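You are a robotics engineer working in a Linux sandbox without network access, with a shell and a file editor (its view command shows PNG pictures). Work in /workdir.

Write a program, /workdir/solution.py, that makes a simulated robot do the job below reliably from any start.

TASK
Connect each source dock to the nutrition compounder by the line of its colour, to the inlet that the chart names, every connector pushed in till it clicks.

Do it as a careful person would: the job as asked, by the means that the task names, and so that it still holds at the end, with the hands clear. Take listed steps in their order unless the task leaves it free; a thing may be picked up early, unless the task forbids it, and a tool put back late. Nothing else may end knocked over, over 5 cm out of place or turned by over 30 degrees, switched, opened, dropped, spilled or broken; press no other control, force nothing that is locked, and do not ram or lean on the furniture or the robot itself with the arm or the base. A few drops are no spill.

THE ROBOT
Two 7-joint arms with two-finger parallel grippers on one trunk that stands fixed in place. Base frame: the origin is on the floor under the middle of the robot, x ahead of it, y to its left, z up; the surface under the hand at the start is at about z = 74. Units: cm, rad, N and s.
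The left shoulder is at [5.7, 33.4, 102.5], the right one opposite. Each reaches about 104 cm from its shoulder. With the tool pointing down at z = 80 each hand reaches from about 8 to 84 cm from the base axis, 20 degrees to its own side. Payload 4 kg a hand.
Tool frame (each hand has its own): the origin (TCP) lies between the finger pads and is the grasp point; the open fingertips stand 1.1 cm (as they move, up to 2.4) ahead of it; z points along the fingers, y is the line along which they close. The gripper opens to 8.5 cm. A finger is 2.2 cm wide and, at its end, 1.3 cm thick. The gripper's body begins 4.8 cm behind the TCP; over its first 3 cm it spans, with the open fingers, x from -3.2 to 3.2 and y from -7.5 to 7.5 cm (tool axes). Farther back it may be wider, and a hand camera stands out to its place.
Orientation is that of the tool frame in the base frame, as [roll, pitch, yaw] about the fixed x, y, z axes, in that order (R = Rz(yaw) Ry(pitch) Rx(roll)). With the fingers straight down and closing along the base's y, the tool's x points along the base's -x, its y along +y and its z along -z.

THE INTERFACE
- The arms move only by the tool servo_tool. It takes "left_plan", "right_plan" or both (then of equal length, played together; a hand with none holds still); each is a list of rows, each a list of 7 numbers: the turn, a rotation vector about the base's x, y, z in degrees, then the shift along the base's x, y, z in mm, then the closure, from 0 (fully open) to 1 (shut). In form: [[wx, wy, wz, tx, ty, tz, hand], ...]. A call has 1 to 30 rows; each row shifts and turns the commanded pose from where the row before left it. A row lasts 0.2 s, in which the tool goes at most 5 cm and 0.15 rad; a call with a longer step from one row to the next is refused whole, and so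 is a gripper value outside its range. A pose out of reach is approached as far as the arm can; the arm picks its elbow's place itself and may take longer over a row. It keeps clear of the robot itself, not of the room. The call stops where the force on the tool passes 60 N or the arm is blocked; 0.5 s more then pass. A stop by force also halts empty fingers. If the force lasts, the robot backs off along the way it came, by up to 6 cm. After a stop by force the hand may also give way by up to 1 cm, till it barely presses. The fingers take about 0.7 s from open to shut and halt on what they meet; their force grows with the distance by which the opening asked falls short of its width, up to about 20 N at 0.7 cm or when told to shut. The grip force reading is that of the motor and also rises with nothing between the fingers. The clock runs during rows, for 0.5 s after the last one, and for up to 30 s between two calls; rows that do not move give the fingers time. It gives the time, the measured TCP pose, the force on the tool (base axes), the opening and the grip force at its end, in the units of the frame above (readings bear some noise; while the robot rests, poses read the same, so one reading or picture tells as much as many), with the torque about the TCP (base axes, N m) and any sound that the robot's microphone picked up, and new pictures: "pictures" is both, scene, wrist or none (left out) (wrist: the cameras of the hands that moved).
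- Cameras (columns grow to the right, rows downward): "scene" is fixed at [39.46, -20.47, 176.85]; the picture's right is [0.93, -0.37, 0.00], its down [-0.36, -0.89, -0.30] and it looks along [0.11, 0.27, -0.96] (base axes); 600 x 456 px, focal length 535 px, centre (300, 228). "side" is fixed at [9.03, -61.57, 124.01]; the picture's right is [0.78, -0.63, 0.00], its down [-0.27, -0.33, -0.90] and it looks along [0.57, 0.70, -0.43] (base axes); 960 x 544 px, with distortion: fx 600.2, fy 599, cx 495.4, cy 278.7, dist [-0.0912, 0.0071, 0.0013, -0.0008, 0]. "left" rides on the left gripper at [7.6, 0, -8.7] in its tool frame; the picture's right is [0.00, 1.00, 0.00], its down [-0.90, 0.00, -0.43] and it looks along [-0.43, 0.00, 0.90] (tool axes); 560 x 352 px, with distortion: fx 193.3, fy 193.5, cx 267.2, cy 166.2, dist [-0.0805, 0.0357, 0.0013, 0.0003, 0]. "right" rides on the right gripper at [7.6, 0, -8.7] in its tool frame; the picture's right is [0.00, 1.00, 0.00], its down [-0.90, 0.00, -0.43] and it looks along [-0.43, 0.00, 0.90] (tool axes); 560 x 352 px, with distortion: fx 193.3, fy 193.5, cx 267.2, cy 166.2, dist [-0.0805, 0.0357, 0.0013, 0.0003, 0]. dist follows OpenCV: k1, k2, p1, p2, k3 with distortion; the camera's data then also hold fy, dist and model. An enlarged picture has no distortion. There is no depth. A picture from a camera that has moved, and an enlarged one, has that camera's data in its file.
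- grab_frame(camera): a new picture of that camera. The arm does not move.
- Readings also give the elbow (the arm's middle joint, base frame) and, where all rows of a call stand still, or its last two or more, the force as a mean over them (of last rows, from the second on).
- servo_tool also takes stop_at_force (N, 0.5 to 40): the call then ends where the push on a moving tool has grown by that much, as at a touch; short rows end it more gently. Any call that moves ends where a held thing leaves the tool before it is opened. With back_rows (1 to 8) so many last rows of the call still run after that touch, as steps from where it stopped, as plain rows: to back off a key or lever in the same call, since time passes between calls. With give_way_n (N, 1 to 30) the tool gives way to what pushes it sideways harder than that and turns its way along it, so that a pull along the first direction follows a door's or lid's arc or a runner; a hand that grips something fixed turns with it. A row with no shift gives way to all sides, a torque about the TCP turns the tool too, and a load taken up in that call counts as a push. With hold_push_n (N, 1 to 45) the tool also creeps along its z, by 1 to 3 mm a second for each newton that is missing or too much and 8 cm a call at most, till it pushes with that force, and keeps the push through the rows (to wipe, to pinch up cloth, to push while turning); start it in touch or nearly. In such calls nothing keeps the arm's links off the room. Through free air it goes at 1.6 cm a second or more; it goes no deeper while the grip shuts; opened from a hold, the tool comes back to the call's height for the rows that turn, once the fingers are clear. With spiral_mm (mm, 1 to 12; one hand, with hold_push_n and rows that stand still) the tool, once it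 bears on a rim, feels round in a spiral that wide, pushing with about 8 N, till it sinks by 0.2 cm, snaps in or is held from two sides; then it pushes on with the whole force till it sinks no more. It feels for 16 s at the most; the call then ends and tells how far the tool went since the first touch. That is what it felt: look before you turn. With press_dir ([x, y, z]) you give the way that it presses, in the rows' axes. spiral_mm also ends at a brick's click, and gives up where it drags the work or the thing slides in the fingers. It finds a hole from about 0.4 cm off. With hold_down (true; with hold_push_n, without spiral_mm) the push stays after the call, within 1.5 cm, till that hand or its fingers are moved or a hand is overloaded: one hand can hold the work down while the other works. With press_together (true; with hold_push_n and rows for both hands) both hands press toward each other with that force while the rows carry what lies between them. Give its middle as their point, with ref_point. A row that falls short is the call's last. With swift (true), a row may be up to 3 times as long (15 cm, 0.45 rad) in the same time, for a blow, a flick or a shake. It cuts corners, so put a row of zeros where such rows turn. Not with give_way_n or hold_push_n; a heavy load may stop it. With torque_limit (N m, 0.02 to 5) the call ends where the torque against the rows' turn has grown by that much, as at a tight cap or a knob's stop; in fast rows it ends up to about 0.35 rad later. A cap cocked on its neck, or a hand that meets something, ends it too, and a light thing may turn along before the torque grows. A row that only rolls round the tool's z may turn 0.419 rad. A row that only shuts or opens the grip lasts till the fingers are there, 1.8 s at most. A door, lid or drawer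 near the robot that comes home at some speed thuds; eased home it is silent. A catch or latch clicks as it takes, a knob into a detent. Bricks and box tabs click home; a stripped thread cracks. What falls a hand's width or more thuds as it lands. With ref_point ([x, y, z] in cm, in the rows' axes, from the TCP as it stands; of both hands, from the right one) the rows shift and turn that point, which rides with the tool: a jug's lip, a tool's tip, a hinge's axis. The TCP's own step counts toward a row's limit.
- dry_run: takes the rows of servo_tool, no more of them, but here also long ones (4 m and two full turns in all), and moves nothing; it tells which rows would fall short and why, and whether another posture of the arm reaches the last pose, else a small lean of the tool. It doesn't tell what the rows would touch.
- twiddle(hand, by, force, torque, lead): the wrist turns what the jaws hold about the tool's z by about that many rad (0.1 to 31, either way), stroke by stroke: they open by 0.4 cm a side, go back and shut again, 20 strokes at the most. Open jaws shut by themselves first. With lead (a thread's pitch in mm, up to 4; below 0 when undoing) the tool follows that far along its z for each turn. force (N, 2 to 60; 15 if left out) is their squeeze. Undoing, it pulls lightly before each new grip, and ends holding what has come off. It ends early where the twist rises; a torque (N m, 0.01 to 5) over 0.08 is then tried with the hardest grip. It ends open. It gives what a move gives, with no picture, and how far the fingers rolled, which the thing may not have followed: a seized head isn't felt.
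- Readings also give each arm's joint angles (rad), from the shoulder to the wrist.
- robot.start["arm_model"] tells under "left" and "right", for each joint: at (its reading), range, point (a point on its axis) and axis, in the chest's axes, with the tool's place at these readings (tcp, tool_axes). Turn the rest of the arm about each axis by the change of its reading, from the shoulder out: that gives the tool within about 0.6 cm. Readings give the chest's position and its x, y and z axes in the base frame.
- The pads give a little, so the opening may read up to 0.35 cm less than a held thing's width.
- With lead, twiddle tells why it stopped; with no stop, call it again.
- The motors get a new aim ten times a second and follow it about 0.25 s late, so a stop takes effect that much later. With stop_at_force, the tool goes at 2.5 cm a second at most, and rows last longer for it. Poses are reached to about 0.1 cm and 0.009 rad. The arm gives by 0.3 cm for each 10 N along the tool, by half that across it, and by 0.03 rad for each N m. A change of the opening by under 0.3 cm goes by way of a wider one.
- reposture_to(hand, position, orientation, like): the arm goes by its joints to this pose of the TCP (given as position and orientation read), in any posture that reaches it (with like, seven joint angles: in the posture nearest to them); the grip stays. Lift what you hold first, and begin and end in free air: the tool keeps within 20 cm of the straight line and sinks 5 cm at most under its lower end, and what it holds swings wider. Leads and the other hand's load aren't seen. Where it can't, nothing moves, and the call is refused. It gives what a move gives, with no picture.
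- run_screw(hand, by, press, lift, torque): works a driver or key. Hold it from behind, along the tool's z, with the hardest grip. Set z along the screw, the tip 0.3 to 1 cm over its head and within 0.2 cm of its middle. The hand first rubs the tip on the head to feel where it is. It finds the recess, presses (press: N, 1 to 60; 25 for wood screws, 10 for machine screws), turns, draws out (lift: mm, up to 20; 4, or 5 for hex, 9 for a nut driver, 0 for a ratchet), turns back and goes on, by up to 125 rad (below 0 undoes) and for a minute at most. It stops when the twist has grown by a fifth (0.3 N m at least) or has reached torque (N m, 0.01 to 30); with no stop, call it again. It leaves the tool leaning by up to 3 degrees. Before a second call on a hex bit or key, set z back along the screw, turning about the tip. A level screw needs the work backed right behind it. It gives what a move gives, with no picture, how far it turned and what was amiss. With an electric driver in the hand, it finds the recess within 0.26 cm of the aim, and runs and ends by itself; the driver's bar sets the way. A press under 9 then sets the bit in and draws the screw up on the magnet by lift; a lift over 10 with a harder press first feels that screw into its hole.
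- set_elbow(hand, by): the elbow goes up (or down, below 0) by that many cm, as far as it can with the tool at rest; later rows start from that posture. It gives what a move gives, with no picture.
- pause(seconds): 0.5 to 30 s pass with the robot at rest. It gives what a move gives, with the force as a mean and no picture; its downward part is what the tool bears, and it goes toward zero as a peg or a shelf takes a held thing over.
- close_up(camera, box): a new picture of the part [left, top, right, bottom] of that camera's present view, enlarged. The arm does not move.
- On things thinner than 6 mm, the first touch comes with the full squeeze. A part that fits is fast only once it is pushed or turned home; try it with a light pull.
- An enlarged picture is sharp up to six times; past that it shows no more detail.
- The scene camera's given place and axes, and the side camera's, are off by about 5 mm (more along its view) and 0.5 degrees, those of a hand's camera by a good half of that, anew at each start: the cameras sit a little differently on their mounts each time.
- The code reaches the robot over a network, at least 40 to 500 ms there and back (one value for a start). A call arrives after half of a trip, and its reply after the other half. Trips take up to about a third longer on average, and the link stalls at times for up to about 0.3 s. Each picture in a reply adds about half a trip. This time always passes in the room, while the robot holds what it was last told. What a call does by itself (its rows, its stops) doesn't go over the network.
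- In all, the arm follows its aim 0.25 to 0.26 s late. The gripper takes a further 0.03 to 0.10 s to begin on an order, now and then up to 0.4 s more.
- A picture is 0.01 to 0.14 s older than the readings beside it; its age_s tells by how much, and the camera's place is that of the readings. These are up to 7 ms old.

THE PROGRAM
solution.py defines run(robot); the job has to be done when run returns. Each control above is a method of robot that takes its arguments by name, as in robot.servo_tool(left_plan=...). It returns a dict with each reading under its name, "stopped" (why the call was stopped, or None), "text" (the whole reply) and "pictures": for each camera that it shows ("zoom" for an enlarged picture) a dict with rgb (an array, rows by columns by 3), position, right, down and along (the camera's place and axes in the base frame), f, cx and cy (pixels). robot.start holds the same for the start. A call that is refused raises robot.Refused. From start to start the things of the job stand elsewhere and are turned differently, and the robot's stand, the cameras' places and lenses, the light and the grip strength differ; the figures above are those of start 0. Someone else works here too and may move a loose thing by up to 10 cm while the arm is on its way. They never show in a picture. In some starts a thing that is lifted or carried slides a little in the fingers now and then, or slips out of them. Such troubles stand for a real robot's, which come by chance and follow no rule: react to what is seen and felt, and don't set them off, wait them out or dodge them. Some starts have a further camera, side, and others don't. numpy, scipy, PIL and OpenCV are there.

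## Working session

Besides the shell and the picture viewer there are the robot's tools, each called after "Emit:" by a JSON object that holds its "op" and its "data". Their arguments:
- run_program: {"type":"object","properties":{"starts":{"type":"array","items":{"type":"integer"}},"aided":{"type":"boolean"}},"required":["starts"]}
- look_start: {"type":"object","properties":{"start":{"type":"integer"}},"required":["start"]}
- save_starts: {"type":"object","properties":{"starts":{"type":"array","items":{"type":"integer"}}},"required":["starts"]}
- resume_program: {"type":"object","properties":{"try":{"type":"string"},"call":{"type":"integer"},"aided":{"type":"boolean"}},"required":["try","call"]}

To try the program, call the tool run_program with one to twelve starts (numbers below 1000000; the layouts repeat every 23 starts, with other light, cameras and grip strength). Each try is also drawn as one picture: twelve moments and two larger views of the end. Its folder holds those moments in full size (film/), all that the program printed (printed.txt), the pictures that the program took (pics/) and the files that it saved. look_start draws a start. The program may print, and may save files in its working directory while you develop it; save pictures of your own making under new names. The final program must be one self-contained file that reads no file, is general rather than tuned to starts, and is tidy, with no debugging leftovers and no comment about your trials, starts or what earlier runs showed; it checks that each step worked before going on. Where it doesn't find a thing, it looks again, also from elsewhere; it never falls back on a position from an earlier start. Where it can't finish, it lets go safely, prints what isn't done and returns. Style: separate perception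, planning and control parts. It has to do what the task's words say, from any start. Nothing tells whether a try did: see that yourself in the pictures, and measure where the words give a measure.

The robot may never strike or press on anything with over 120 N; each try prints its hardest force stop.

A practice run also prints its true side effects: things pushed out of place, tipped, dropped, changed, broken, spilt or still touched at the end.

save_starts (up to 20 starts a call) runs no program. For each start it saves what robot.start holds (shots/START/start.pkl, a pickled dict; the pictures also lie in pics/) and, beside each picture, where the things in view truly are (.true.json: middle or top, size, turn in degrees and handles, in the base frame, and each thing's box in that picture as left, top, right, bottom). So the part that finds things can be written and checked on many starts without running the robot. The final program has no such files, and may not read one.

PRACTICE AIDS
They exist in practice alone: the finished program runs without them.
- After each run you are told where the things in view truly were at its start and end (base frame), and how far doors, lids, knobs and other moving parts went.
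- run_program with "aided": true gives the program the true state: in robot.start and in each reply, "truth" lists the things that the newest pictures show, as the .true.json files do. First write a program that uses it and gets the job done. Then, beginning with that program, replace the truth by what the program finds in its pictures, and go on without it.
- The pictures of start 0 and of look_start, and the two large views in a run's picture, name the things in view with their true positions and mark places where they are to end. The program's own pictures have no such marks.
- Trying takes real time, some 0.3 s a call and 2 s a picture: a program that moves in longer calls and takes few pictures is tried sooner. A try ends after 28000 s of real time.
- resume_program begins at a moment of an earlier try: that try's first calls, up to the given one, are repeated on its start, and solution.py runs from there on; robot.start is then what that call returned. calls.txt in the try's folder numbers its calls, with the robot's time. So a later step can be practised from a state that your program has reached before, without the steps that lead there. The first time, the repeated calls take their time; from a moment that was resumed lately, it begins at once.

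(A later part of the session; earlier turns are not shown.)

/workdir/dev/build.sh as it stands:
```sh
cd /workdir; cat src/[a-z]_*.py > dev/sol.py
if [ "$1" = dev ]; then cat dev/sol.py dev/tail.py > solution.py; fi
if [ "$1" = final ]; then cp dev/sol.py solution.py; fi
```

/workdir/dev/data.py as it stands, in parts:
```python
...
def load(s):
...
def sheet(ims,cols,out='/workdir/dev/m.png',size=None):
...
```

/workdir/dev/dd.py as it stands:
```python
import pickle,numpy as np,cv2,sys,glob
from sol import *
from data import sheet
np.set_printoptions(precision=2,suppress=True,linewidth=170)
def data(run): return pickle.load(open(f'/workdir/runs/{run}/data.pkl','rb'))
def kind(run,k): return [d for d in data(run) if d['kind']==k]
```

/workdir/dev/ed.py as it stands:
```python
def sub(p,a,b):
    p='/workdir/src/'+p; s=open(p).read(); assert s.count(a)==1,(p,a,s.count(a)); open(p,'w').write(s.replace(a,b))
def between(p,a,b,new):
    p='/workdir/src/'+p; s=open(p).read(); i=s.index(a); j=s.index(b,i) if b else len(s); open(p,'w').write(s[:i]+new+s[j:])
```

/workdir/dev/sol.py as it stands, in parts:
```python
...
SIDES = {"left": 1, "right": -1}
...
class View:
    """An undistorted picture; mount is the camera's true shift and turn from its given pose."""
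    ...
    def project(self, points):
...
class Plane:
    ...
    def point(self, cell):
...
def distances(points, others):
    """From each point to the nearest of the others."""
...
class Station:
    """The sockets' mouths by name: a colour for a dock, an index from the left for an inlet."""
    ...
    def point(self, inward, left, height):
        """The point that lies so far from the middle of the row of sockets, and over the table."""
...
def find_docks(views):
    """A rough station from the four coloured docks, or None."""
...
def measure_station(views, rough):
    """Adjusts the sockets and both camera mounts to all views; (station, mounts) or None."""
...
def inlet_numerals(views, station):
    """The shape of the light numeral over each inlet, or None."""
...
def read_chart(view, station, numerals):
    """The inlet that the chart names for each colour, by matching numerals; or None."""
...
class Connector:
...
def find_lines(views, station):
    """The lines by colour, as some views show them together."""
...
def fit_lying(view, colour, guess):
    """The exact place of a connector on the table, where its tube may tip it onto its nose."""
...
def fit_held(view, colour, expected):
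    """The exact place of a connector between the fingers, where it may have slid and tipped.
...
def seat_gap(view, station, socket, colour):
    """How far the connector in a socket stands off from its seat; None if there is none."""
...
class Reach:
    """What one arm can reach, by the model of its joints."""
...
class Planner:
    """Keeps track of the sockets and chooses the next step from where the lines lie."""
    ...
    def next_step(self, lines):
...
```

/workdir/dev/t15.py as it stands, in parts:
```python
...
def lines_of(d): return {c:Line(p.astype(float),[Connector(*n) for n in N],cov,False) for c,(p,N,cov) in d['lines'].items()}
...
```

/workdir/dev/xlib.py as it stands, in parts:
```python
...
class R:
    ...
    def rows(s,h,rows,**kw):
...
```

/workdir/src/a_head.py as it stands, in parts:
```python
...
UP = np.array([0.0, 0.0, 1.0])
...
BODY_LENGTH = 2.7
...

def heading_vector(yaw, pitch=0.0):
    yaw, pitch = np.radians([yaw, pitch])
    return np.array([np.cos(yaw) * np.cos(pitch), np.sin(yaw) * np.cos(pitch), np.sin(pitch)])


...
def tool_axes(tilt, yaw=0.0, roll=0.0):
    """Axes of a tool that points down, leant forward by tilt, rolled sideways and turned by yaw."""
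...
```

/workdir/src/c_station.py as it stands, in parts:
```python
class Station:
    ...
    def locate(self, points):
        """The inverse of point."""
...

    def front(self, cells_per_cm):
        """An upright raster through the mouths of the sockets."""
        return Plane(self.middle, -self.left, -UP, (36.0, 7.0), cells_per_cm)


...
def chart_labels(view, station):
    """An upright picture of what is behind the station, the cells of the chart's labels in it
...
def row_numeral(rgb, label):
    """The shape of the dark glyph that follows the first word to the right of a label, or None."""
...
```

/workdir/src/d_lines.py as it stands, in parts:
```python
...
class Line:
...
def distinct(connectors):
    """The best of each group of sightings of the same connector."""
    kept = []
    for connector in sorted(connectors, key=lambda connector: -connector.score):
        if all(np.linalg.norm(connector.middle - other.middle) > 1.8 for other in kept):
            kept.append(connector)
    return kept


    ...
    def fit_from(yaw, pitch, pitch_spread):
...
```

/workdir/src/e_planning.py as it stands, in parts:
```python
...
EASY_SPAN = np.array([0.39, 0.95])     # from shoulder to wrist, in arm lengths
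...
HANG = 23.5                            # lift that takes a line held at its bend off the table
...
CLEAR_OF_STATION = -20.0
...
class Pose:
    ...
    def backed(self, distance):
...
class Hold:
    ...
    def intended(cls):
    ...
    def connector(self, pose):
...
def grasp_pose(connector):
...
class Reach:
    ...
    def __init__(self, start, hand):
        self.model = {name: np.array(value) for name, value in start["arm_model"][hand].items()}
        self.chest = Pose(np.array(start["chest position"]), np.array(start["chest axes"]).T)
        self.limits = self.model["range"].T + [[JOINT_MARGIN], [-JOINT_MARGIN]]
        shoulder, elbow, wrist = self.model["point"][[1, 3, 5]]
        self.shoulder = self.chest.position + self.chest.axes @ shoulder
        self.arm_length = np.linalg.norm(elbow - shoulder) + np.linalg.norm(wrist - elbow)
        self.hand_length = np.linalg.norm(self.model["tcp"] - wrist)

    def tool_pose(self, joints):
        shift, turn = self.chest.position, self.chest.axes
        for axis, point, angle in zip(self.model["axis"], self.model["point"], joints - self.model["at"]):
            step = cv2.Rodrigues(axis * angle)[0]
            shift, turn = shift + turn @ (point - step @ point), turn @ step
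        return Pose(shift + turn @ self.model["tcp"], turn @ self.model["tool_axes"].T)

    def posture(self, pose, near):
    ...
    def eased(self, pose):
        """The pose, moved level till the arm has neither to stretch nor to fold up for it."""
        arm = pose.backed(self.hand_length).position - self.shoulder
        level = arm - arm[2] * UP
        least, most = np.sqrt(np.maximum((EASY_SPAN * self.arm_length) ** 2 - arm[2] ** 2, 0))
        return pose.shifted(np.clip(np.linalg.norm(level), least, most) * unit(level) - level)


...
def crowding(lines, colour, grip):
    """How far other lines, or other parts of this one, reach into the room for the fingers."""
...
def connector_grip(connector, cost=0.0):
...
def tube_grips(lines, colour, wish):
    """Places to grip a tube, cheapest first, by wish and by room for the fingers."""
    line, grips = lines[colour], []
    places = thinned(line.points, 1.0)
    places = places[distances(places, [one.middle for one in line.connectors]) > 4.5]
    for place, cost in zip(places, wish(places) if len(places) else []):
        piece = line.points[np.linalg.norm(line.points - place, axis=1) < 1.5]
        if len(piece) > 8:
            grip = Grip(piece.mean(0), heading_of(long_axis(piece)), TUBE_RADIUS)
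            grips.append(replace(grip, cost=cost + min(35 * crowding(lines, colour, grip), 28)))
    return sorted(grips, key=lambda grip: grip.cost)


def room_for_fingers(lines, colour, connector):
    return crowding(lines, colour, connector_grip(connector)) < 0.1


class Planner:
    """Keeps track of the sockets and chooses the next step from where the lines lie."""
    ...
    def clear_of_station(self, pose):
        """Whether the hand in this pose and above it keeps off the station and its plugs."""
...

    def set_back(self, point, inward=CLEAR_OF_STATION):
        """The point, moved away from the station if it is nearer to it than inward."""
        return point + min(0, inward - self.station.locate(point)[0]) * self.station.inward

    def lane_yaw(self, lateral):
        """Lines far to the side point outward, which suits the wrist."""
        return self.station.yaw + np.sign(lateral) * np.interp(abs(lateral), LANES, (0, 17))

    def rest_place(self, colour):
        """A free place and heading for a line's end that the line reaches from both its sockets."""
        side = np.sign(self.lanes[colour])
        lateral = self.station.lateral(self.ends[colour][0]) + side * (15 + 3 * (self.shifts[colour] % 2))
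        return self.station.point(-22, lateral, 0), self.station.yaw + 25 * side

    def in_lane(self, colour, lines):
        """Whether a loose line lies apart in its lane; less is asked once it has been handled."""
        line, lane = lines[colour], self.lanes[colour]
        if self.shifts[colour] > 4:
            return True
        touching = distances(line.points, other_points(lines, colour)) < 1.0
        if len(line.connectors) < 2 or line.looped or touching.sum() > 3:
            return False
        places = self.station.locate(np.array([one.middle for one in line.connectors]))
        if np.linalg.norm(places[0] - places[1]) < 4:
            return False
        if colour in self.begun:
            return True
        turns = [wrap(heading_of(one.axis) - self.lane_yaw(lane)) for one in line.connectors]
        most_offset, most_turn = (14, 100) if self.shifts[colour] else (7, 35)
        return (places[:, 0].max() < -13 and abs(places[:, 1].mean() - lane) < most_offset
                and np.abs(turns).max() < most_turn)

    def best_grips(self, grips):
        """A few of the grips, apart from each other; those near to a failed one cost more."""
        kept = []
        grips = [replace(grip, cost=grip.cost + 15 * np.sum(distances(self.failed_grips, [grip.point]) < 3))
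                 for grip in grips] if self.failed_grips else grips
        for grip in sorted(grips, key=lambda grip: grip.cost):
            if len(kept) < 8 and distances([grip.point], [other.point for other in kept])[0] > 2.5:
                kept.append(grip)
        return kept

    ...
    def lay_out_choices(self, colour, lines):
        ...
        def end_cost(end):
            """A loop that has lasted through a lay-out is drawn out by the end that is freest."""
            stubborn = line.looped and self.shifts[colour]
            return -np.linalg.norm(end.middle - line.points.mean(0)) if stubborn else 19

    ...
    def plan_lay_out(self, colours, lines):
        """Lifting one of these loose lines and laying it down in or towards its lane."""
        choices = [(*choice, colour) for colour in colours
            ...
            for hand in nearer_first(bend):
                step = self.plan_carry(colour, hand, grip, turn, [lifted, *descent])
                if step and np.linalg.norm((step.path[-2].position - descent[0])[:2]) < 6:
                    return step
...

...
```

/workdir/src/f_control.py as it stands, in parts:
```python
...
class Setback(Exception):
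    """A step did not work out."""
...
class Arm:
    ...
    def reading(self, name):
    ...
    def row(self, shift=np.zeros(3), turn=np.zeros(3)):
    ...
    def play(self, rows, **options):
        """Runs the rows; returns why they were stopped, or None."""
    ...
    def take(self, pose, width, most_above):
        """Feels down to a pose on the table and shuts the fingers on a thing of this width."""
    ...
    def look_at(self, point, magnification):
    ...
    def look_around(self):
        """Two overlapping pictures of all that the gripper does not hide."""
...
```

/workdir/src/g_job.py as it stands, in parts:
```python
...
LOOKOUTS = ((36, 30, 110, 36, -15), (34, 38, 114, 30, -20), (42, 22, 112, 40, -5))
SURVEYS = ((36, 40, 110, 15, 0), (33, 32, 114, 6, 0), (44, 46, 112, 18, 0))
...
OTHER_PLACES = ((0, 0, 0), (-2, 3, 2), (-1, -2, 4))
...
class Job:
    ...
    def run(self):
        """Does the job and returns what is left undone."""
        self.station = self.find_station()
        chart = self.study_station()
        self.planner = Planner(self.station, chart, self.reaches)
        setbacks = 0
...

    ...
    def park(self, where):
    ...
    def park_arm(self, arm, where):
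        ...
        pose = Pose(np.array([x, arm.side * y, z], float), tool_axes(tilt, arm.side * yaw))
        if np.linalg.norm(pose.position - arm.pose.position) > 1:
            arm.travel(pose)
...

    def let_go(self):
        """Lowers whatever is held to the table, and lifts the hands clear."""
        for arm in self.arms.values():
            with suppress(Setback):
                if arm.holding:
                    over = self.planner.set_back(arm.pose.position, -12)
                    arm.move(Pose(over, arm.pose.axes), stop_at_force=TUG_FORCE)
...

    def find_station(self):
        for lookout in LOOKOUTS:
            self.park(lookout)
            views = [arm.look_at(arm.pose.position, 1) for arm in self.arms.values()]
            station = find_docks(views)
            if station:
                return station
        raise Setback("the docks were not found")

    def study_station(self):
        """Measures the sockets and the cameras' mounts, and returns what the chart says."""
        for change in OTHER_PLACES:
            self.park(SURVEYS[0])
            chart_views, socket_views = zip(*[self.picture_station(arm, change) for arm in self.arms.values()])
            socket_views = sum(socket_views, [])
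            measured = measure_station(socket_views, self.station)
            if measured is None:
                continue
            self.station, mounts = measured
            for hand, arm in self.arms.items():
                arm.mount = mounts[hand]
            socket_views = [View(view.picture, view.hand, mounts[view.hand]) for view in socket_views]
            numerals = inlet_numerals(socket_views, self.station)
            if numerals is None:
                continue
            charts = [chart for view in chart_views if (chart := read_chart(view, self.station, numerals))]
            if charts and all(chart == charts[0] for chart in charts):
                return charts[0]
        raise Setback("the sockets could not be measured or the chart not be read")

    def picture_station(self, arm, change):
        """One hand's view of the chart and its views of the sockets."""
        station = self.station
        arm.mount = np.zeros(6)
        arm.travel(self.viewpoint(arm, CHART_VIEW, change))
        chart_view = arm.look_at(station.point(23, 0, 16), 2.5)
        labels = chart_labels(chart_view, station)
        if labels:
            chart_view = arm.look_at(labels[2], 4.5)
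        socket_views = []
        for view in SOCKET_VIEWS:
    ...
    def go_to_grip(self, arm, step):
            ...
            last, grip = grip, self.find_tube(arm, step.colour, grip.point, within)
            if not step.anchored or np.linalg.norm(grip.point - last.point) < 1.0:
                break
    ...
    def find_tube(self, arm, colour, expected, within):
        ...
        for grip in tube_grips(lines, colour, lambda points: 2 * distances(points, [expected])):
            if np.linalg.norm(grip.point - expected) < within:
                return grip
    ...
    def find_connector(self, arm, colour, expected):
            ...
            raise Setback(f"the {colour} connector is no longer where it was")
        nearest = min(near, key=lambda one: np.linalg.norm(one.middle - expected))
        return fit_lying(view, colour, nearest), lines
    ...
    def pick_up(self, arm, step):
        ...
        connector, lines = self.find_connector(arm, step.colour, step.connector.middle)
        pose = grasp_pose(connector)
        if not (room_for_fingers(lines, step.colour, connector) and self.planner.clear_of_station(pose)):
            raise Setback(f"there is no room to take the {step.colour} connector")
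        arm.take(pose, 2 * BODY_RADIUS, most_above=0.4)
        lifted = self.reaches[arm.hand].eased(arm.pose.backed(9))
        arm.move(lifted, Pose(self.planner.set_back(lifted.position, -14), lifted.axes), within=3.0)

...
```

```bash
cd /workdir; for s in 17 21 22 1 19 39; do echo "== $s"; grep -c "STEP" runs/018_start$s/dbg.txt; grep -E "SETB" runs/018_start$s/dbg.txt; grep -E "STEP" runs/018_start$s/dbg.txt | awk '{printf "%s%s ", substr($4,3,1), substr($5,2,1)}'; echo; grep -E "PUSH" runs/018_start$s/dbg.txt | cut -c8-45 | tr -s ' ' | tr '\n' ';'; echo; grep HELD runs/018_start$s/dbg.txt | sed 's/.*met \([0-9.]*\).*ERR/\1/; s/pitch//' | tr -s ' ' | tr '\n' ';' ; echo; done
```

```text
== 17
12
Sr Sg Sy Sb Pr Pr Pg Pg Py Py Pb Pb 
PUSH [-0.06 9.2 ] snaps 1 grip 20.7 l;PUSH [-0.01 10.3 ] snaps 2 grip 20.8 l;PUSH [0.03 9.31] snaps 3 grip 20.5 lef;PUSH [ 0.02 10.2 ] snaps 4 grip 20.9 l;PUSH [0.08 9.4 ] snaps 5 grip 20.6 lef;PUSH [-0. 9.01] snaps 6 grip 21.2 l;PUSH [-0.08 9.5 ] snaps 7 grip 20.8 l;PUSH [0.04 9.09] snaps 8 grip 20.4 lef;
0.69 [-0.04 -0.07 0.06] yaw -0.0 0.8 true 1;0.69 [-0.14 0.03 0.03] yaw 0.1 -0.1 true 0;0.75 [-0.1 0.02 -0.05] yaw 0.1 -0.7 true -1;0.69 [-0.1 0. 0.05] yaw 0.2 -0.7 true 0;0.72 [-0.2 -0.05 0.05] yaw 0.1 -1.3 true -1;0.73 [-0.19 -0.02 -0.02] yaw 0.3 -0.9 true 0;0.76 [-0.01 -0.01 0.07] yaw 0.4 -0.4 true 1;0.66 [-0.01 0.05 0.03] yaw 0.8 -1.0 true 0;
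== 21
12
Sg Sr Sy Sb Pg Pg Pr Pr Pb Pb Py Py 
PUSH [-0.05 7.9 ] snaps 1 grip 36.4 l;PUSH [0.01 9.4 ] snaps 2 grip 36.6 lef;PUSH [-0.02 8.6 ] snaps 3 grip 36.9 l;PUSH [-0.14 9.7 ] snaps 4 grip 36.6 l;PUSH [0.06 9.4 ] snaps 5 grip 37.5 lef;PUSH [0.09 8.8 ] snaps 6 grip 36.5 lef;PUSH [0.05 9.1 ] snaps 7 grip 36.7 lef;PUSH [0.23 8.9 ] snaps 8 grip 36.8 lef;
0.77 [-0.02 -0.04 0.04] yaw -0.2 0.8 true 1;0.66 [-0.12 -0.03 -0.01] yaw -0.4 -0.8 true 0;0.70 [-0.09 -0.01 -0.04] yaw -0.0 0.1 true 1;0.68 [-0.04 0.01 0.08] yaw -0.8 0.7 true 0;0.75 [-0.2 0.04 0.08] yaw 0.1 -1.6 true 1;0.63 [-0.07 0.01 -0.05] yaw -0.3 -0.2 true 0;0.73 [-0.09 0.03 0.03] yaw 0.3 0.3 true 0;0.70 [-0.14 -0.05 0.08] yaw -0.9 0.2 true 0;
== 22
11
Sr Sy Sb Pr Pr Pg Pg Pb Pb Py Py 
PUSH [0.21 8.3 ] snaps 1 grip 26.8 lef;PUSH [0.23 9.39] snaps 2 grip 26.6 lef;PUSH [-0.01 9.49] snaps 3 grip 25.9 l;PUSH [-0.01 9.1 ] snaps 4 grip 26.7 l;PUSH [0.21 8.3 ] snaps 5 grip 26.9 lef;PUSH [-0.01 10. ] snaps 6 grip 26.5 l;PUSH [0.07 9.2 ] snaps 7 grip 26.4 lef;PUSH [0.14 9.99] snaps 8 grip 26.7 lef;
0.70 [-0.09 0.01 -0.01] yaw -0.4 -0.8 true 1;0.72 [-0.02 0.03 0.09] yaw -0.2 -0.2 true 0;0.77 [0.02 0.03 0.02] yaw 0.7 -0.4 true 0;0.63 [-0.12 -0.01 0.04] yaw 1.3 -2.6 true 0;0.69 [-0.05 0.03 -0.02] yaw 0.4 -1.9 true -1;0.64 [-0.1 0.03 0.01] yaw -0.5 -1.3 true 0;0.73 [ 0.03 -0.05 0.06] yaw -0.2 -0.6 true 0;0.71 [-0.06 -0.01 0.12] yaw -0.3 -0.7 true 1;
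== 1
12
Sb Sr Sy Sg Pg Pg Pr Pr Pb Pb Py Py 
PUSH [-0.07 8.5 ] snaps 1 grip 37.1 l;PUSH [0.1 9.1] snaps 2 grip 37.7 left ;PUSH [0.12 9.1 ] snaps 3 grip 38.1 lef;PUSH [0.03 9.5 ] snaps 4 grip 37.9 lef;PUSH [0.18 9.4 ] snaps 5 grip 37.5 lef;PUSH [-0.03 9.3 ] snaps 6 grip 37.8 l;PUSH [-0.03 9.2 ] snaps 7 grip 37.8 l;PUSH [0.12 9. ] snaps 8 grip 38.0 lef;
0.78 [ 0.1 0.01 -0.03] yaw -0.2 -0.2 true 0;0.70 [-0.11 0.03 0.02] yaw -0.5 -2.0 true 0;0.70 [-0.04 -0.02 0.05] yaw -0.0 -1.2 true 0;0.67 [-0.02 -0.01 0.13] yaw -0.6 -0.0 true 0;0.75 [-0. -0.01 -0.04] yaw -0.1 -1.8 true -1;0.64 [-0.08 0.03 0.01] yaw 0.6 -1.9 true 0;0.71 [ 0.09 -0.02 0.01] yaw 0.9 0.5 true 1;0.75 [ 0.04 -0.05 0.05] yaw -0.8 -0.8 true 0;
== 19
12
Sr Sb Sy Sg Pg Pg Pr Pr Pb Pb Py Py 
PUSH [-0.08 9.5 ] snaps 1 grip 33.8 l;PUSH [0.02 9. ] snaps 2 grip 34.0 lef;PUSH [-0.13 8.1 ] snaps 3 grip 33.5 l;PUSH [-0.12 8.8 ] snaps 4 grip 33.4 l;PUSH [0.02 8.3 ] snaps 5 grip 33.5 lef;PUSH [0.07 8. ] snaps 6 grip 32.9 lef;PUSH [-0.08 8.6 ] snaps 7 grip 33.9 l;PUSH [0.13 7.79] snaps 8 grip 33.7 lef;
0.75 [-0. -0.04 0.05] yaw -0.4 0.7 true 0;0.70 [-0.07 0.02 -0.01] yaw -0.1 -0.2 true 0;0.70 [-0.02 -0.05 0.04] yaw 0.1 1.0 true 0;0.69 [ 0.03 -0.05 0.08] yaw -0.1 0.6 true 0;0.74 [-0.09 -0.02 0.01] yaw -0.1 0.3 true 1;0.66 [-0.03 0.07 0.03] yaw -0.3 0.5 true 1;0.72 [0. 0.02 0.05] yaw 0.2 -0.2 true 0;0.72 [-0.01 -0.05 0.15] yaw -0.1 0.0 true 0;
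== 39
12
Sg Sb Sr Sy Pr Pr Pg Pg Py Py Pb Pb 
PUSH [-0.04 8.9 ] snaps 1 grip 40.3 l;PUSH [0.05 9.19] snaps 2 grip 41.1 lef;PUSH [-0.03 9.2 ] snaps 3 grip 40.5 l;PUSH [0.17 8.1 ] snaps 4 grip 41.0 lef;PUSH [0.08 8.1 ] snaps 5 grip 40.9 lef;PUSH [0.14 8.39] snaps 6 grip 40.7 lef;PUSH [0.08 9.1 ] snaps 7 grip 40.8 lef;PUSH [0. 7.31] snaps 8 grip 40.6 lef;
0.68 [ 0.04 -0.03 -0.05] yaw 0.1 -0.0 true 0;0.68 [-0.04 -0.02 0.06] yaw -0.0 -1.9 true 0;0.75 [-0. 0.05 -0.02] yaw 0.2 -1.7 true 0;0.59 [-0.01 -0.05 0.06] yaw 0.2 -2.4 true 0;0.73 [-0.01 0.03 0.02] yaw 0.5 -0.6 true 1;0.72 [-0.09 -0.07 0.11] yaw -0.9 -2.8 true -1;0.72 [-0.01 -0.04 0.04] yaw 0.2 -1.5 true 0;0.56 [ 0.01 -0.01 0.02] yaw 0.7 -1.6 true 0;
```

View /workdir/runs/018_start39/film.png

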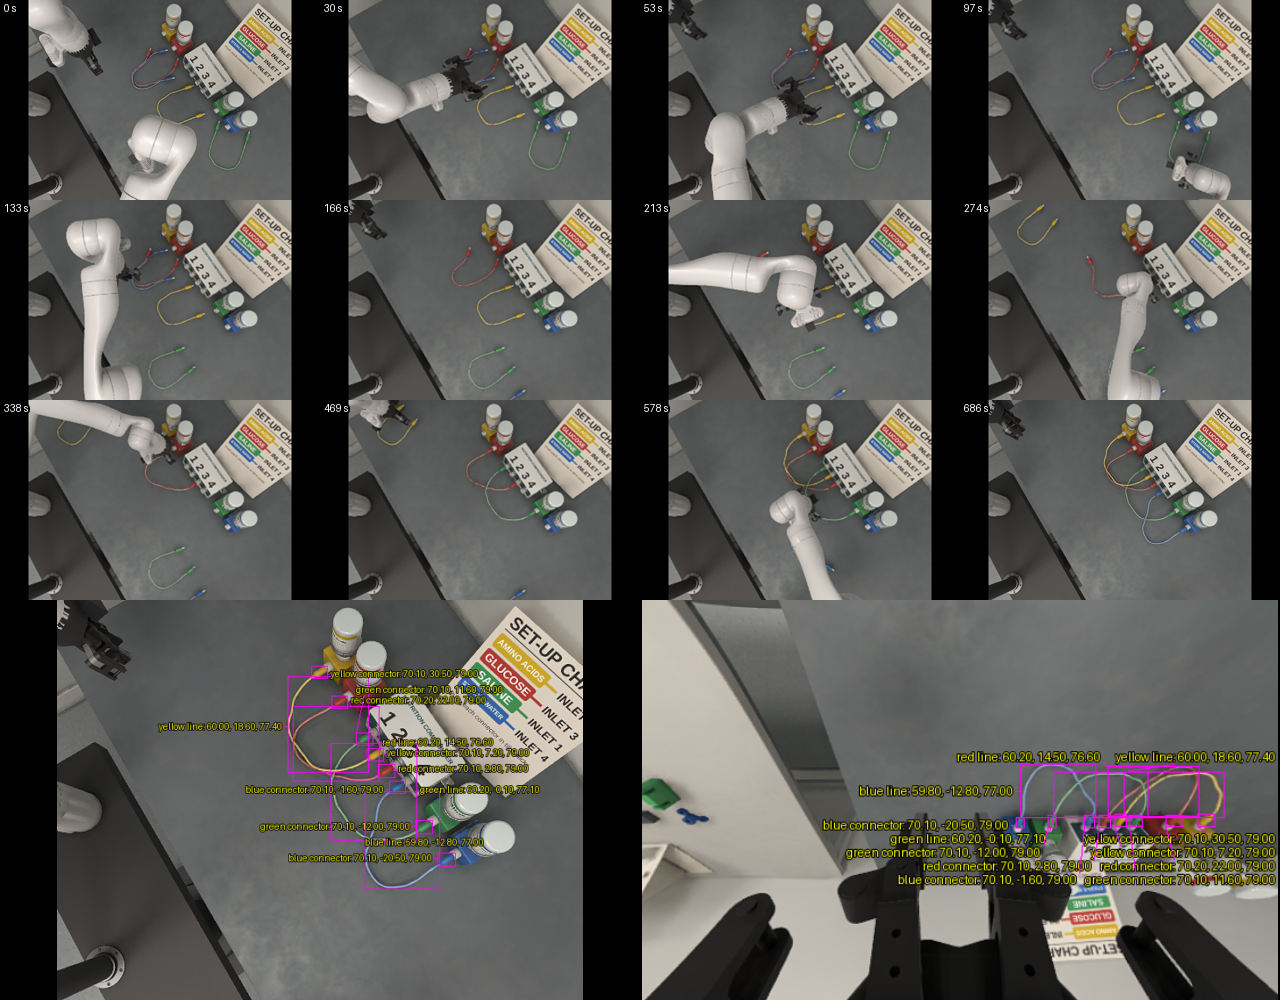

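```bash
cd /workdir/dev; ls ../runs/018_start39 ../shots | head -50 | tr '\n' ' '; cat > t26.py <<'E'
from t15 import *
import os,json
for r in sorted(os.listdir('../runs')):
    if r[:3] not in ('015','016','017','018'): continue
    s=int(r.split('start')[1])%23
    T={}
    for f in glob.glob(f'/workdir/shots/{s}/pics/*.true.json'):
        for t in json.load(open(f))['things']:
            if 'connector' in t['name']: T[tuple(t['centre'])]=t['name'].split()[0]
    if not T: print(r,'no truth'); continue
    try: K=[d for d in kind(r,'lines') if 'step' in d]
    except Exception: continue
    o=[]; done=set()
    for d in K:
        for c,l in lines_of(d).items():
            P=np.array([p for p,n in T.items() if n==c])
            if c not in done and l.connectors and len(P):
                e=max(distances(np.array([n.middle for n in l.connectors]),P))
                if e>2.5: o.append('%s@%d:%.0f'%(c[0],d['t'],e)); done.add(c)
        if d['step']: done.add(d['step'][1])
    print(r,*o)
E
python3 t26.py
```

```text
../runs/018_start39: calls.txt data.pkl dbg.txt film film.png pics printed.txt solution.py  ../shots: 0 1 10 11 12 13 14 15 16 17 18 19 2 20 21 22 3 4 5 6 7 8 9 015_start16
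015_start4
015_start5
015_start8
016_start11 b@156:4
016_start12
016_start15 b@196:3
016_start16 r@199:69
016_start3
016_start9
017_start0
017_start12
017_start4 r@133:3
017_start9 b@128:3
018_start1 g@198:3
018_start17
018_start19
018_start21
018_start22
018_start39
```

```bash
cd /workdir; sh dev/build.sh; awk 'length>100 {print FILENAME":"FNR": "$0}' src/*.py; python3 -m pyflakes dev/sol.py 2>&1 | head; cd dev; python3 - <<'E'
import re,ast
s=open('sol.py').read(); t=ast.parse(s)
names=[n.name for n in ast.walk(t) if isinstance(n,(ast.FunctionDef,ast.ClassDef))]+[x.id for n in t.body if isinstance(n,ast.Assign) for tg in n.targets for x in ast.walk(tg) if isinstance(x,ast.Name)]+[a.asname or a.name for n in t.body if isinstance(n,(ast.Import,ast.ImportFrom)) for a in n.names]
print([n for n in names if len(re.findall(r'\b'+n+r'\b',s))<2])
from sol import *
from dd import *
st=Station(kind('018_start1','cal')[-1]['sockets']); d=kind('018_start1','lines')[0]
V=[]
for p,h,m in d['views']:
    p=dict(p); p['rgb']=np.full_like(p['rgb'],90); V.append(View(p,h,m))
L=find_lines(V,st); print({c:(l.points.shape,l.connectors) for c,l in L.items()})
S=pickle.load(open('../shots/1/start.pkl','rb'))
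P=Planner(st,dict(yellow=1,red=2,green=0,blue=3),{h:Reach(S,h) for h in SIDES})
print(P.next_step(L)); P.seated.add(2); print(P.next_step(L)); print(find_docks(V), measure_station(V,st), inlet_numerals(V,st), read_chart(V[0],st,np.zeros((4,484))), seat_gap(V[0],st,2,'red'))
g=Connector(st.point(-25,20,.75),st.inward); print(fit_lying(V[0],'red',g), fit_held(V[0],'red',g))
E
```

```text
src/c_station.py:180:     cells = label.mean(0) + (end + height * columns[..., None]) * along + height * rows[..., None] * down
src/c_station.py:205:     if likeness[rows, best].min() < 0.65 or (likeness[rows, best] - likeness[rows, second]).sum() < 0.1:
src/d_lines.py:50:     return Connector(middle + (shifts[shift] + BODY_LENGTH / 2) * axes[turn], axes[turn], scores.max())
src/d_lines.py:144:     tipped = [fit_from(yaw + turn, pitch, 8) for turn in (-50, -25, 0, 25, 50) for pitch in (-15, -35)]
src/e_planning.py:32:         return other.position - self.position, Rotation.from_matrix(other.axes @ self.axes.T).as_rotvec()
src/e_planning.py:42:     """How a connector sits in the hand: its shoulder in the tool's axes, and the tilt that levels it."""
src/e_planning.py:68:         return Connector(pose.position + pose.axes @ self.shoulder, pose.axes @ tool_axes(self.tilt)[0])
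src/e_planning.py:95:         for axis, point, angle in zip(self.model["axis"], self.model["point"], joints - self.model["at"]):
src/e_planning.py:102:         if np.linalg.norm(pose.backed(self.hand_length).position - self.shoulder) > 0.97 * self.arm_length:
src/e_planning.py:243:         yield self.plan_lay_out([colour for colour in loose if not self.in_lane(colour, lines)], lines)
src/e_planning.py:268:         lateral = self.station.lateral(self.ends[colour][0]) + side * (15 + 3 * (self.shifts[colour] % 2))
src/e_planning.py:292:         grips = [replace(grip, cost=grip.cost + 15 * np.sum(distances(self.failed_grips, [grip.point]) < 3))
src/e_planning.py:300:         """Gripping a line and taking it through places, turning it between the first two; or None."""
src/e_planning.py:332:             cost = 5 * line.covered + 8 * crowded + abs(lateral - lane) / 3 + 2 * self.shifts[colour]
src/e_planning.py:341:             lifted = self.set_back(0.2 * grip.point + 0.8 * lines[colour].points.mean(0)) + HANG * UP
src/e_planning.py:364:             places = [self.set_back(grip.point, -10) + 8 * UP, place + 4 * heading_vector(yaw) + 8 * UP,
src/e_planning.py:380:         if not room_for_fingers(lines, colour, connector) or not self.clear_of_station(grasp_pose(connector)):
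src/f_control.py:54:         return Pose(self.reading("position"), Rotation.from_euler("xyz", self.reading("orientation")).as_matrix())
src/f_control.py:140:             self.play([self.row(sideways + advance * direction, 0.7 * turn), self.row(), self.row()])
src/f_control.py:151:         pixel = View(self.first_picture, self.hand).project(self.first_pose.position + self.first_pose.axes @ in_tool)
src/g_job.py:65:         lines = find_lines([view for arm in self.arms.values() for view in arm.look_around()], self.station)
src/g_job.py:89:         position += min(0, CLEAR_OF_STATION - self.station.locate(position)[0]) * self.station.inward
src/g_job.py:140:             chart_views, socket_views = zip(*[self.picture_station(arm, change) for arm in self.arms.values()])
src/g_job.py:148:             socket_views = [View(view.picture, view.hand, mounts[view.hand]) for view in socket_views]
src/g_job.py:152:             charts = [chart for view in chart_views if (chart := read_chart(view, self.station, numerals))]
src/g_job.py:218:         near = [one for one in lines[colour].connectors if np.linalg.norm(one.middle - expected) < 3]
src/g_job.py:247:         if not (room_for_fingers(lines, step.colour, connector) and self.planner.clear_of_station(pose)):
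src/g_job.py:256:         pose = intended.pose(station.point(-13, 0.65 * station.lateral(step.socket), 7.5), station.yaw)
src/g_job.py:265:         """Seats the held connector and lets go; False if it met the rim and is still in the hand."""
src/g_job.py:351:         planner.stuck = {socket: max(gap, 0) for socket, gap in gaps.items() if socket not in seated}
python3.13: No module named pyflakes
[]
{'red': ((0, 3), []), 'yellow': ((0, 3), []), 'green': ((0, 3), []), 'blue': ((0, 3), [])}
None
None
None None None None None
Connector(shoulder=array([46.03, 20.05, 74.79]), axis=array([ 1., -0.,  0.]), score=np.float64(0.0)) Connector(shoulder=array([46.03, 20.05, 74.79]), axis=array([ 1., -0.,  0.]), score=1e-06)
```

```bash
cd /workdir/dev; cat > e1.py <<'E'
from ed import *
C,D,E,F,G='c_station.py','d_lines.py','e_planning.py','f_control.py','g_job.py'
sub(C,'''    cells = label.mean(0) + (end + height * columns[..., None]) * along + height * rows[..., None] * down
''','''    cells = label.mean(0) + end * along + height * np.dstack([columns, rows]) @ [along, down]
''')
sub(C,'''    if likeness[rows, best].min() < 0.65 or (likeness[rows, best] - likeness[rows, second]).sum() < 0.1:
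        return None
    return dict(zip(labels, best))
''','''    lead = likeness[rows, best].sum() - likeness[rows, second].sum()
    return dict(zip(labels, best)) if likeness[rows, best].min() > 0.65 and lead > 0.1 else None
''')
sub(D,'''    return Connector(middle + (shifts[shift] + BODY_LENGTH / 2) * axes[turn], axes[turn], scores.max())
''','''    shoulder = middle + (shifts[shift] + BODY_LENGTH / 2) * axes[turn]
    return Connector(shoulder, axes[turn], scores.max())
''')
sub(D,'''    tipped = [fit_from(yaw + turn, pitch, 8) for turn in (-50, -25, 0, 25, 50) for pitch in (-15, -35)]
''','''    tipped = [fit_from(yaw + turn, pitch, 8) for turn in range(-50, 51, 25) for pitch in (-15, -35)]
''')
sub(E,'''        return other.position - self.position, Rotation.from_matrix(other.axes @ self.axes.T).as_rotvec()
''','''        turn = Rotation.from_matrix(other.axes @ self.axes.T)
        return other.position - self.position, turn.as_rotvec()

    def point(self, in_tool):
        return self.position + self.axes @ in_tool
''')
sub(E,'''"""How a connector sits in the hand: its shoulder in the tool's axes, and the tilt that levels it."""''','''"""How a connector is held: its shoulder in the tool's axes, and the tilt that levels it."""''')
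sub(E,'Connector(pose.position + pose.axes @ self.shoulder, pose.axes @ tool_axes(self.tilt)[0])','Connector(pose.point(self.shoulder), pose.axes @ tool_axes(self.tilt)[0])')
sub(E,'self.shoulder = self.chest.position + self.chest.axes @ shoulder','self.shoulder = self.chest.point(shoulder)')
sub(E,'''        shift, turn = self.chest.position, self.chest.axes
        for axis, point, angle in zip(self.model["axis"], self.model["point"], joints - self.model["at"]):
''','''        model, shift, turn = self.model, self.chest.position, self.chest.axes
        for axis, point, angle in zip(model["axis"], model["point"], joints - model["at"]):
''')
sub(E,'''        return Pose(shift + turn @ self.model["tcp"], turn @ self.model["tool_axes"].T)
''','''        return Pose(shift + turn @ model["tcp"], turn @ model["tool_axes"].T)

    def span(self, pose):
        """From the shoulder to the wrist."""
        return pose.backed(self.hand_length).position - self.shoulder
''')
sub(E,'if np.linalg.norm(pose.backed(self.hand_length).position - self.shoulder) > 0.97','if np.linalg.norm(self.span(pose)) > 0.97')
sub(E,'''        arm = pose.backed(self.hand_length).position - self.shoulder
        level = arm - arm[2] * UP
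        least, most = np.sqrt(np.maximum((EASY_SPAN * self.arm_length) ** 2 - arm[2] ** 2, 0))
''','''        span = self.span(pose)
        level = span - span[2] * UP
        least, most = np.sqrt(np.maximum((EASY_SPAN * self.arm_length) ** 2 - span[2] ** 2, 0))
''')
sub(E,'''        yield self.plan_lay_out([colour for colour in loose if not self.in_lane(colour, lines)], lines)
''','''        astray = [colour for colour in loose if not self.in_lane(colour, lines)]
        yield self.plan_lay_out(astray, lines)
''')
sub(E,'''        side = np.sign(self.lanes[colour])
        lateral = self.station.lateral(self.ends[colour][0]) + side * (15 + 3 * (self.shifts[colour] % 2))
''','''        side, offset = np.sign(self.lanes[colour]), 15 + 3 * (self.shifts[colour] % 2)
        lateral = self.station.lateral(self.ends[colour][0]) + side * offset
''')
sub(E,'''        kept = []
        grips = [replace(grip, cost=grip.cost + 15 * np.sum(distances(self.failed_grips, [grip.point]) < 3))
                 for grip in grips] if self.failed_grips else grips
        for grip''','''        kept = []
        for grip in grips:
            grip.cost += sum(15 for point in self.failed_grips if apart(point, grip.point) < 3)
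        for grip''')
sub(E,'''distances([grip.point], [other.point for other in kept])[0] > 2.5''','''all(apart(grip.point, other.point) > 2.5 for other in kept)''')
sub(E,'''"""Gripping a line and taking it through places, turning it between the first two; or None."""''','''"""Gripping a line and taking it through places, turning it on the first leg; or None."""''')
sub(E,'''            cost = 5 * line.covered + 8 * crowded + abs(lateral - lane) / 3 + 2 * self.shifts[colour]
''','''            cost = 5 * line.covered + 2 * self.shifts[colour]
            cost += 8 * crowded + abs(lateral - lane) / 3
''')
sub(E,'''            lifted = self.set_back(0.2 * grip.point + 0.8 * lines[colour].points.mean(0)) + HANG * UP
''','''            middle = self.set_back(0.2 * grip.point + 0.8 * lines[colour].points.mean(0))
''')
sub(E,'[lifted, *descent]','[middle + HANG * UP, *descent]')
sub(E,'np.linalg.norm((step.path[-2].position - descent[0])[:2]) < 6','apart(step.path[-2].position[:2], descent[0][:2]) < 6')
sub(E,'''            places = [self.set_back(grip.point, -10) + 8 * UP, place + 4 * heading_vector(yaw) + 8 * UP,
                      place + 0.4 * UP]
''','''            places = [self.set_back(grip.point, -10) + 8 * UP,
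                      place + 4 * heading_vector(yaw) + 8 * UP, place + 0.4 * UP]
''')
sub(E,'''        if not room_for_fingers(lines, colour, connector) or not self.clear_of_station(grasp_pose(connector)):
            return None
''','''        if not self.can_take(lines, colour, connector):
            return None
''')
sub(E,'''def room_for_fingers(lines, colour, connector):
    return crowding(lines, colour, connector_grip(connector)) < 0.1


''','')
sub(E,'''    def set_back(self, point''','''    def can_take(self, lines, colour, connector):
        return (crowding(lines, colour, connector_grip(connector)) < 0.1
                and self.clear_of_station(grasp_pose(connector)))

    def set_back(self, point''')
sub(E,'np.linalg.norm(places[0] - places[1]) < 4','apart(*places) < 4')
sub(E,'-np.linalg.norm(end.middle - line.points.mean(0))','-apart(end.middle, line.points.mean(0))')
sub(E,'line.points[np.linalg.norm(line.points - place, axis=1) < 1.5]','line.points[apart(line.points, place) < 1.5]')
sub(E,'np.linalg.norm(elbow - shoulder) + np.linalg.norm(wrist - elbow)','apart(shoulder, elbow) + apart(elbow, wrist)')
sub(E,'np.linalg.norm(self.model["tcp"] - wrist)','apart(wrist, self.model["tcp"])')
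sub(D,'np.linalg.norm(connector.middle - other.middle) > 1.8','apart(connector.middle, other.middle) > 1.8')
sub('a_head.py','def heading_vector(','''def apart(a, b):
    return np.linalg.norm(a - b, axis=-1)


def heading_vector(''')
sub(F,'''        return Pose(self.reading("position"), Rotation.from_euler("xyz", self.reading("orientation")).as_matrix())
''','''        axes = Rotation.from_euler("xyz", self.reading("orientation")).as_matrix()
        return Pose(self.reading("position"), axes)
''')
sub(F,'''            self.play([self.row(sideways + advance * direction, 0.7 * turn), self.row(), self.row()])
''','''            self.play([self.row(sideways + advance * direction, 0.7 * turn)] + [self.row()] * 2)
''')
sub(F,'View(self.first_picture, self.hand).project(self.first_pose.position + self.first_pose.axes @ in_tool)','View(self.first_picture, self.hand).project(self.first_pose.point(in_tool))')
sub(G,'''        lines = find_lines([view for arm in self.arms.values() for view in arm.look_around()], self.station)
        step = self.planner.next_step(lines)
''','''        views = [view for arm in self.arms.values() for view in arm.look_around()]
        step = self.planner.next_step(find_lines(views, self.station))
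''')
sub(G,'''        position += min(0, CLEAR_OF_STATION - self.station.locate(position)[0]) * self.station.inward
        return self.reaches[arm.hand].eased(Pose(position, pose.axes))
''','''        return self.reaches[arm.hand].eased(Pose(self.planner.set_back(position), pose.axes))
''')
sub(G,'np.linalg.norm(pose.position - arm.pose.position) > 1','apart(pose.position, arm.pose.position) > 1')
between(G,'    def find_station(self):','    def picture_station(self','''    def find_station(self):
        for lookout in LOOKOUTS:
            with suppress(Setback):
                self.park(lookout)
                views = [arm.look_at(arm.pose.position, 1) for arm in self.arms.values()]
                if station := find_docks(views):
                    return station
        raise Setback("the docks were not found")

    def learn_station(self):
        """Finds and measures the station, and returns what its chart says."""
        self.station = self.find_station()
        for change in OTHER_PLACES:
            try:
                return self.study_station(change)
            except Setback as setback:
                print(f"Looking again, as {setback}.")
        raise Setback("the station could not be made out")

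    def study_station(self, change):
        """Measures the sockets and the cameras' mounts, and reads the chart."""
        self.park(SURVEYS[0])
        chart_views, socket_views = [], []
        for arm in self.arms.values():
            chart_view, views = self.picture_station(arm, change)
            chart_views.append(chart_view)
            socket_views += views
        measured = measure_station(socket_views, self.station)
        if measured is None:
            raise Setback("the sockets could not be measured")
        self.station, mounts = measured
        for hand, arm in self.arms.items():
            arm.mount = mounts[hand]
        socket_views = [View(view.picture, view.hand, mounts[view.hand]) for view in socket_views]
        numerals = inlet_numerals(socket_views, self.station)
        if numerals is None:
            raise Setback("the inlets' numbers could not be read")
        charts = list(filter(None, (read_chart(view, self.station, numerals) for view in chart_views)))
        if not charts or charts[0] != charts[-1]:
            raise Setback("the chart could not be read")
        return charts[0]

''')
sub(G,'''        charts = list(filter(None, (read_chart(view, self.station, numerals) for view in chart_views)))
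''','''        readings = [read_chart(view, self.station, numerals) for view in chart_views]
        charts = [chart for chart in readings if chart]
''')
sub(G,'''        self.station = self.find_station()
        chart = self.study_station()
        self.planner''','''        chart = self.learn_station()
        self.planner''')
sub(G,'if np.linalg.norm(one.middle - expected) < 3]','if apart(one.middle, expected) < 3]')
sub(G,'key=lambda one: np.linalg.norm(one.middle - expected))','key=lambda one: apart(one.middle, expected))')
sub(G,'np.linalg.norm(grip.point - last.point) < 1.0','apart(grip.point, last.point) < 1.0')
sub(G,'np.linalg.norm(grip.point - expected) < within','apart(grip.point, expected) < within')
sub(G,'''        pose = grasp_pose(connector)
        if not (room_for_fingers(lines, step.colour, connector) and self.planner.clear_of_station(pose)):
            raise Setback(f"there is no room to take the {step.colour} connector")
        arm.take(pose, 2''','''        if not self.planner.can_take(lines, step.colour, connector):
            raise Setback(f"there is no room to take the {step.colour} connector")
        arm.take(grasp_pose(connector), 2''')
sub(G,'''        pose = intended.pose(station.point(-13, 0.65 * station.lateral(step.socket), 7.5), station.yaw)
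''','''        place = station.point(-13, 0.65 * station.lateral(step.socket), 7.5)
        pose = intended.pose(place, station.yaw)
''')
sub(G,'''"""Seats the held connector and lets go; False if it met the rim and is still in the hand."""''','''"""Seats the held connector and lets go; False if it met the rim and is still held."""''')
sub(G,'''        planner.stuck = {socket: max(gap, 0) for socket, gap in gaps.items() if socket not in seated}
''','''        planner.stuck = {socket: max(gaps[socket], 0) for socket in gaps.keys() - seated}
''')
E
python3 e1.py; cd ..; sh dev/build.sh; awk 'length>100 {print FILENAME":"FNR": "$0}' src/*.py; cd dev; python3 - <<'E'
from dd import *
for r in ['018_start1','018_start39','016_start16']:
    st=Station(kind(r,'cal')[-1]['sockets'])
    for d in kind(r,'chart'): print(read_chart(View(*d['view']),st,d['numerals']),d['result']==read_chart(View(*d['view']),st,d['numerals']))
E
python3 t16.py | head -4; sed -n 1,20p ../runs/018_start1/calls.txt | cut -c1-150
```

```text
{'red': 2, 'yellow': 1, 'green': 0, 'blue': 3} True
{'red': 2, 'yellow': 1, 'green': 0, 'blue': 3} True
{'red': 2, 'yellow': 1, 'green': 0, 'blue': 3} True
{'red': 2, 'yellow': 1, 'green': 0, 'blue': 3} True
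{'red': 2, 'yellow': 1, 'green': 0, 'blue': 3} True
None True
0 red 0.5s r l 0 r0.25 >28 | y l 0 r0.25 >51 | g r 0 r0.25 >-27 | b r 0 r0.25 >-52
2 green 0.6s r l 0 r0.25 >27 | y l 0 r0.25 >52 | g r 0 r0.25 >-28 | b r 0 r0.25 >-51
3 red 0.8s r l 0 r0.25 >28 | y l 11 r0.25 >52 | g r 13 r0.25 >-29 | b r 0 r0.25 >-51
6 green 0.5s r l 0 r0.25 >27 | y l 0 r0.25 >51 | g r 0 r0.25 >-27 | b r 1 r0.25 >-51
1 3.8 s reposture_to
2 7.7 s reposture_to
3 7.8 s close_up
4 7.8 s close_up
5 16.1 s reposture_to
6 24.1 s reposture_to
7 29.1 s reposture_to
8 29.1 s close_up
9 30.1 s close_up
10 32.3 s servo_tool
11 32.4 s close_up
12 34.0 s servo_tool
13 34.0 s close_up
14 36.2 s servo_tool
15 36.3 s close_up
16 38.2 s servo_tool
17 38.3 s close_up
18 40.7 s servo_tool
19 40.8 s close_up
20 42.5 s servo_tool
```

```bash
cd /workdir/dev; cat > e1.py <<'E'
from ed import *
C,D,E,F,G='c_station.py','d_lines.py','e_planning.py','f_control.py','g_job.py'
between(E,'    def set_back(self, point','    def lane_yaw','')
sub(C,'''    def front(self''','''    def set_back(self, point, inward):
        """The point, moved away from the station if it is nearer to it than inward."""
        return point + min(0, inward - self.locate(point)[0]) * self.inward

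    def front(self''')
sub(E,'''            middle = self.set_back(0.2 * grip.point + 0.8 * lines[colour].points.mean(0))
''','''            middle = 0.2 * grip.point + 0.8 * lines[colour].points.mean(0)
            lifted = self.station.set_back(middle, CLEAR_OF_STATION) + HANG * UP
''')
sub(E,'[middle + HANG * UP, *descent]','[lifted, *descent]')
sub(E,'[self.set_back(grip.point, -10)','[self.station.set_back(grip.point, -10)')
sub(G,'''        return self.reaches[arm.hand].eased(Pose(self.planner.set_back(position), pose.axes))
''','''        position = self.station.set_back(position, CLEAR_OF_STATION)
        return self.reaches[arm.hand].eased(Pose(position, pose.axes))
''')
sub(G,'self.planner.set_back(arm.pose.position, -12)','self.station.set_back(arm.pose.position, -12)')
sub(G,'self.planner.set_back(lifted.position, -14)','self.station.set_back(lifted.position, -14)')
sub(G,'''                print(f"Looking again, as {setback}.")
        raise''','''                self.recover(setback)
        raise''')
sub(G,'''                print(f"Looking again, as {setback}.")
                self.let_go()
''','''                self.recover(setback)
''')
sub(G,'''    def let_go(self):
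        """Lowers whatever is held to the table, and lifts the hands clear."""
''','''    def recover(self, setback):
        """Lowers whatever is held to the table, and lifts the hands clear."""
        print(f"Setback: {setback}.")
''')
E
python3 e1.py; cd ..; sh dev/build.sh; cd dev; cat > t27.py <<'E'
from dd import *
import os,sol
ims=[]
for r in sorted(os.listdir('../runs')):
    if r[:3] not in ('015','016','017','018'): continue
    try: st=Station(kind(r,'cal')[-1]['sockets'])
    except Exception: continue
    o=[]
    for d in kind(r,'chart'):
        v=View(*d['view']); ch=chart_labels(v,st)
        sh=[row_numeral(ch[0],l) for l in ch[1].values()] if ch else None
        if sh is None or any(s is None for s in sh): o.append('FAIL %s'%(sh and [s is None for s in sh])); ims+=[v.picture['rgb'],ch[0].astype('u1')]; continue
        L=np.array(sh)@d['numerals'].T; R=range(4); b,s=sorted(permutations(R),key=lambda o:-L[R,o].sum())[:2]
        o.append('%.2f/%.2f'%(L[R,b].min(),L[R,b].sum()-L[R,s].sum()))
        if d['result'] is None: ims+=[v.picture['rgb'],ch[0].astype('u1')]
    print(r,*o,end=' ; ')
sheet(ims,2,size=(700,440))
E
python3 t27.py
```

```text
015_start16 0.93/0.38 0.90/0.36 ; 015_start4 0.89/0.34 0.91/0.35 ; 015_start5 0.91/0.34 FAIL [False, False, False, True] ; 015_start8 0.91/0.38 0.93/0.37 ; 016_start11 0.93/0.37 0.93/0.40 ; 016_start12 0.93/0.35 0.91/0.36 ; 016_start15 0.91/0.39 0.46/0.24 ; 016_start16 0.92/0.34 FAIL [False, False, False, True] ; 016_start3 0.92/0.30 0.91/0.30 ; 016_start9 0.92/0.32 FAIL [False, False, False, True] ; 017_start0 0.92/0.32 0.91/0.35 ; 017_start12 0.92/0.35 0.93/0.34 ; 017_start4 0.90/0.35 0.92/0.34 ; 017_start9 0.90/0.34 FAIL [False, False, False, True] ; 018_start1 0.90/0.37 0.91/0.36 ; 018_start17 0.89/0.37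 0.91/0.38 ; 018_start19 0.89/0.38 0.88/0.39 ; 018_start21 0.93/0.32 0.88/0.31 ; 018_start22 0.91/0.36 0.90/0.37 ; 018_start39 0.93/0.36 0.93/0.33 ; 
```

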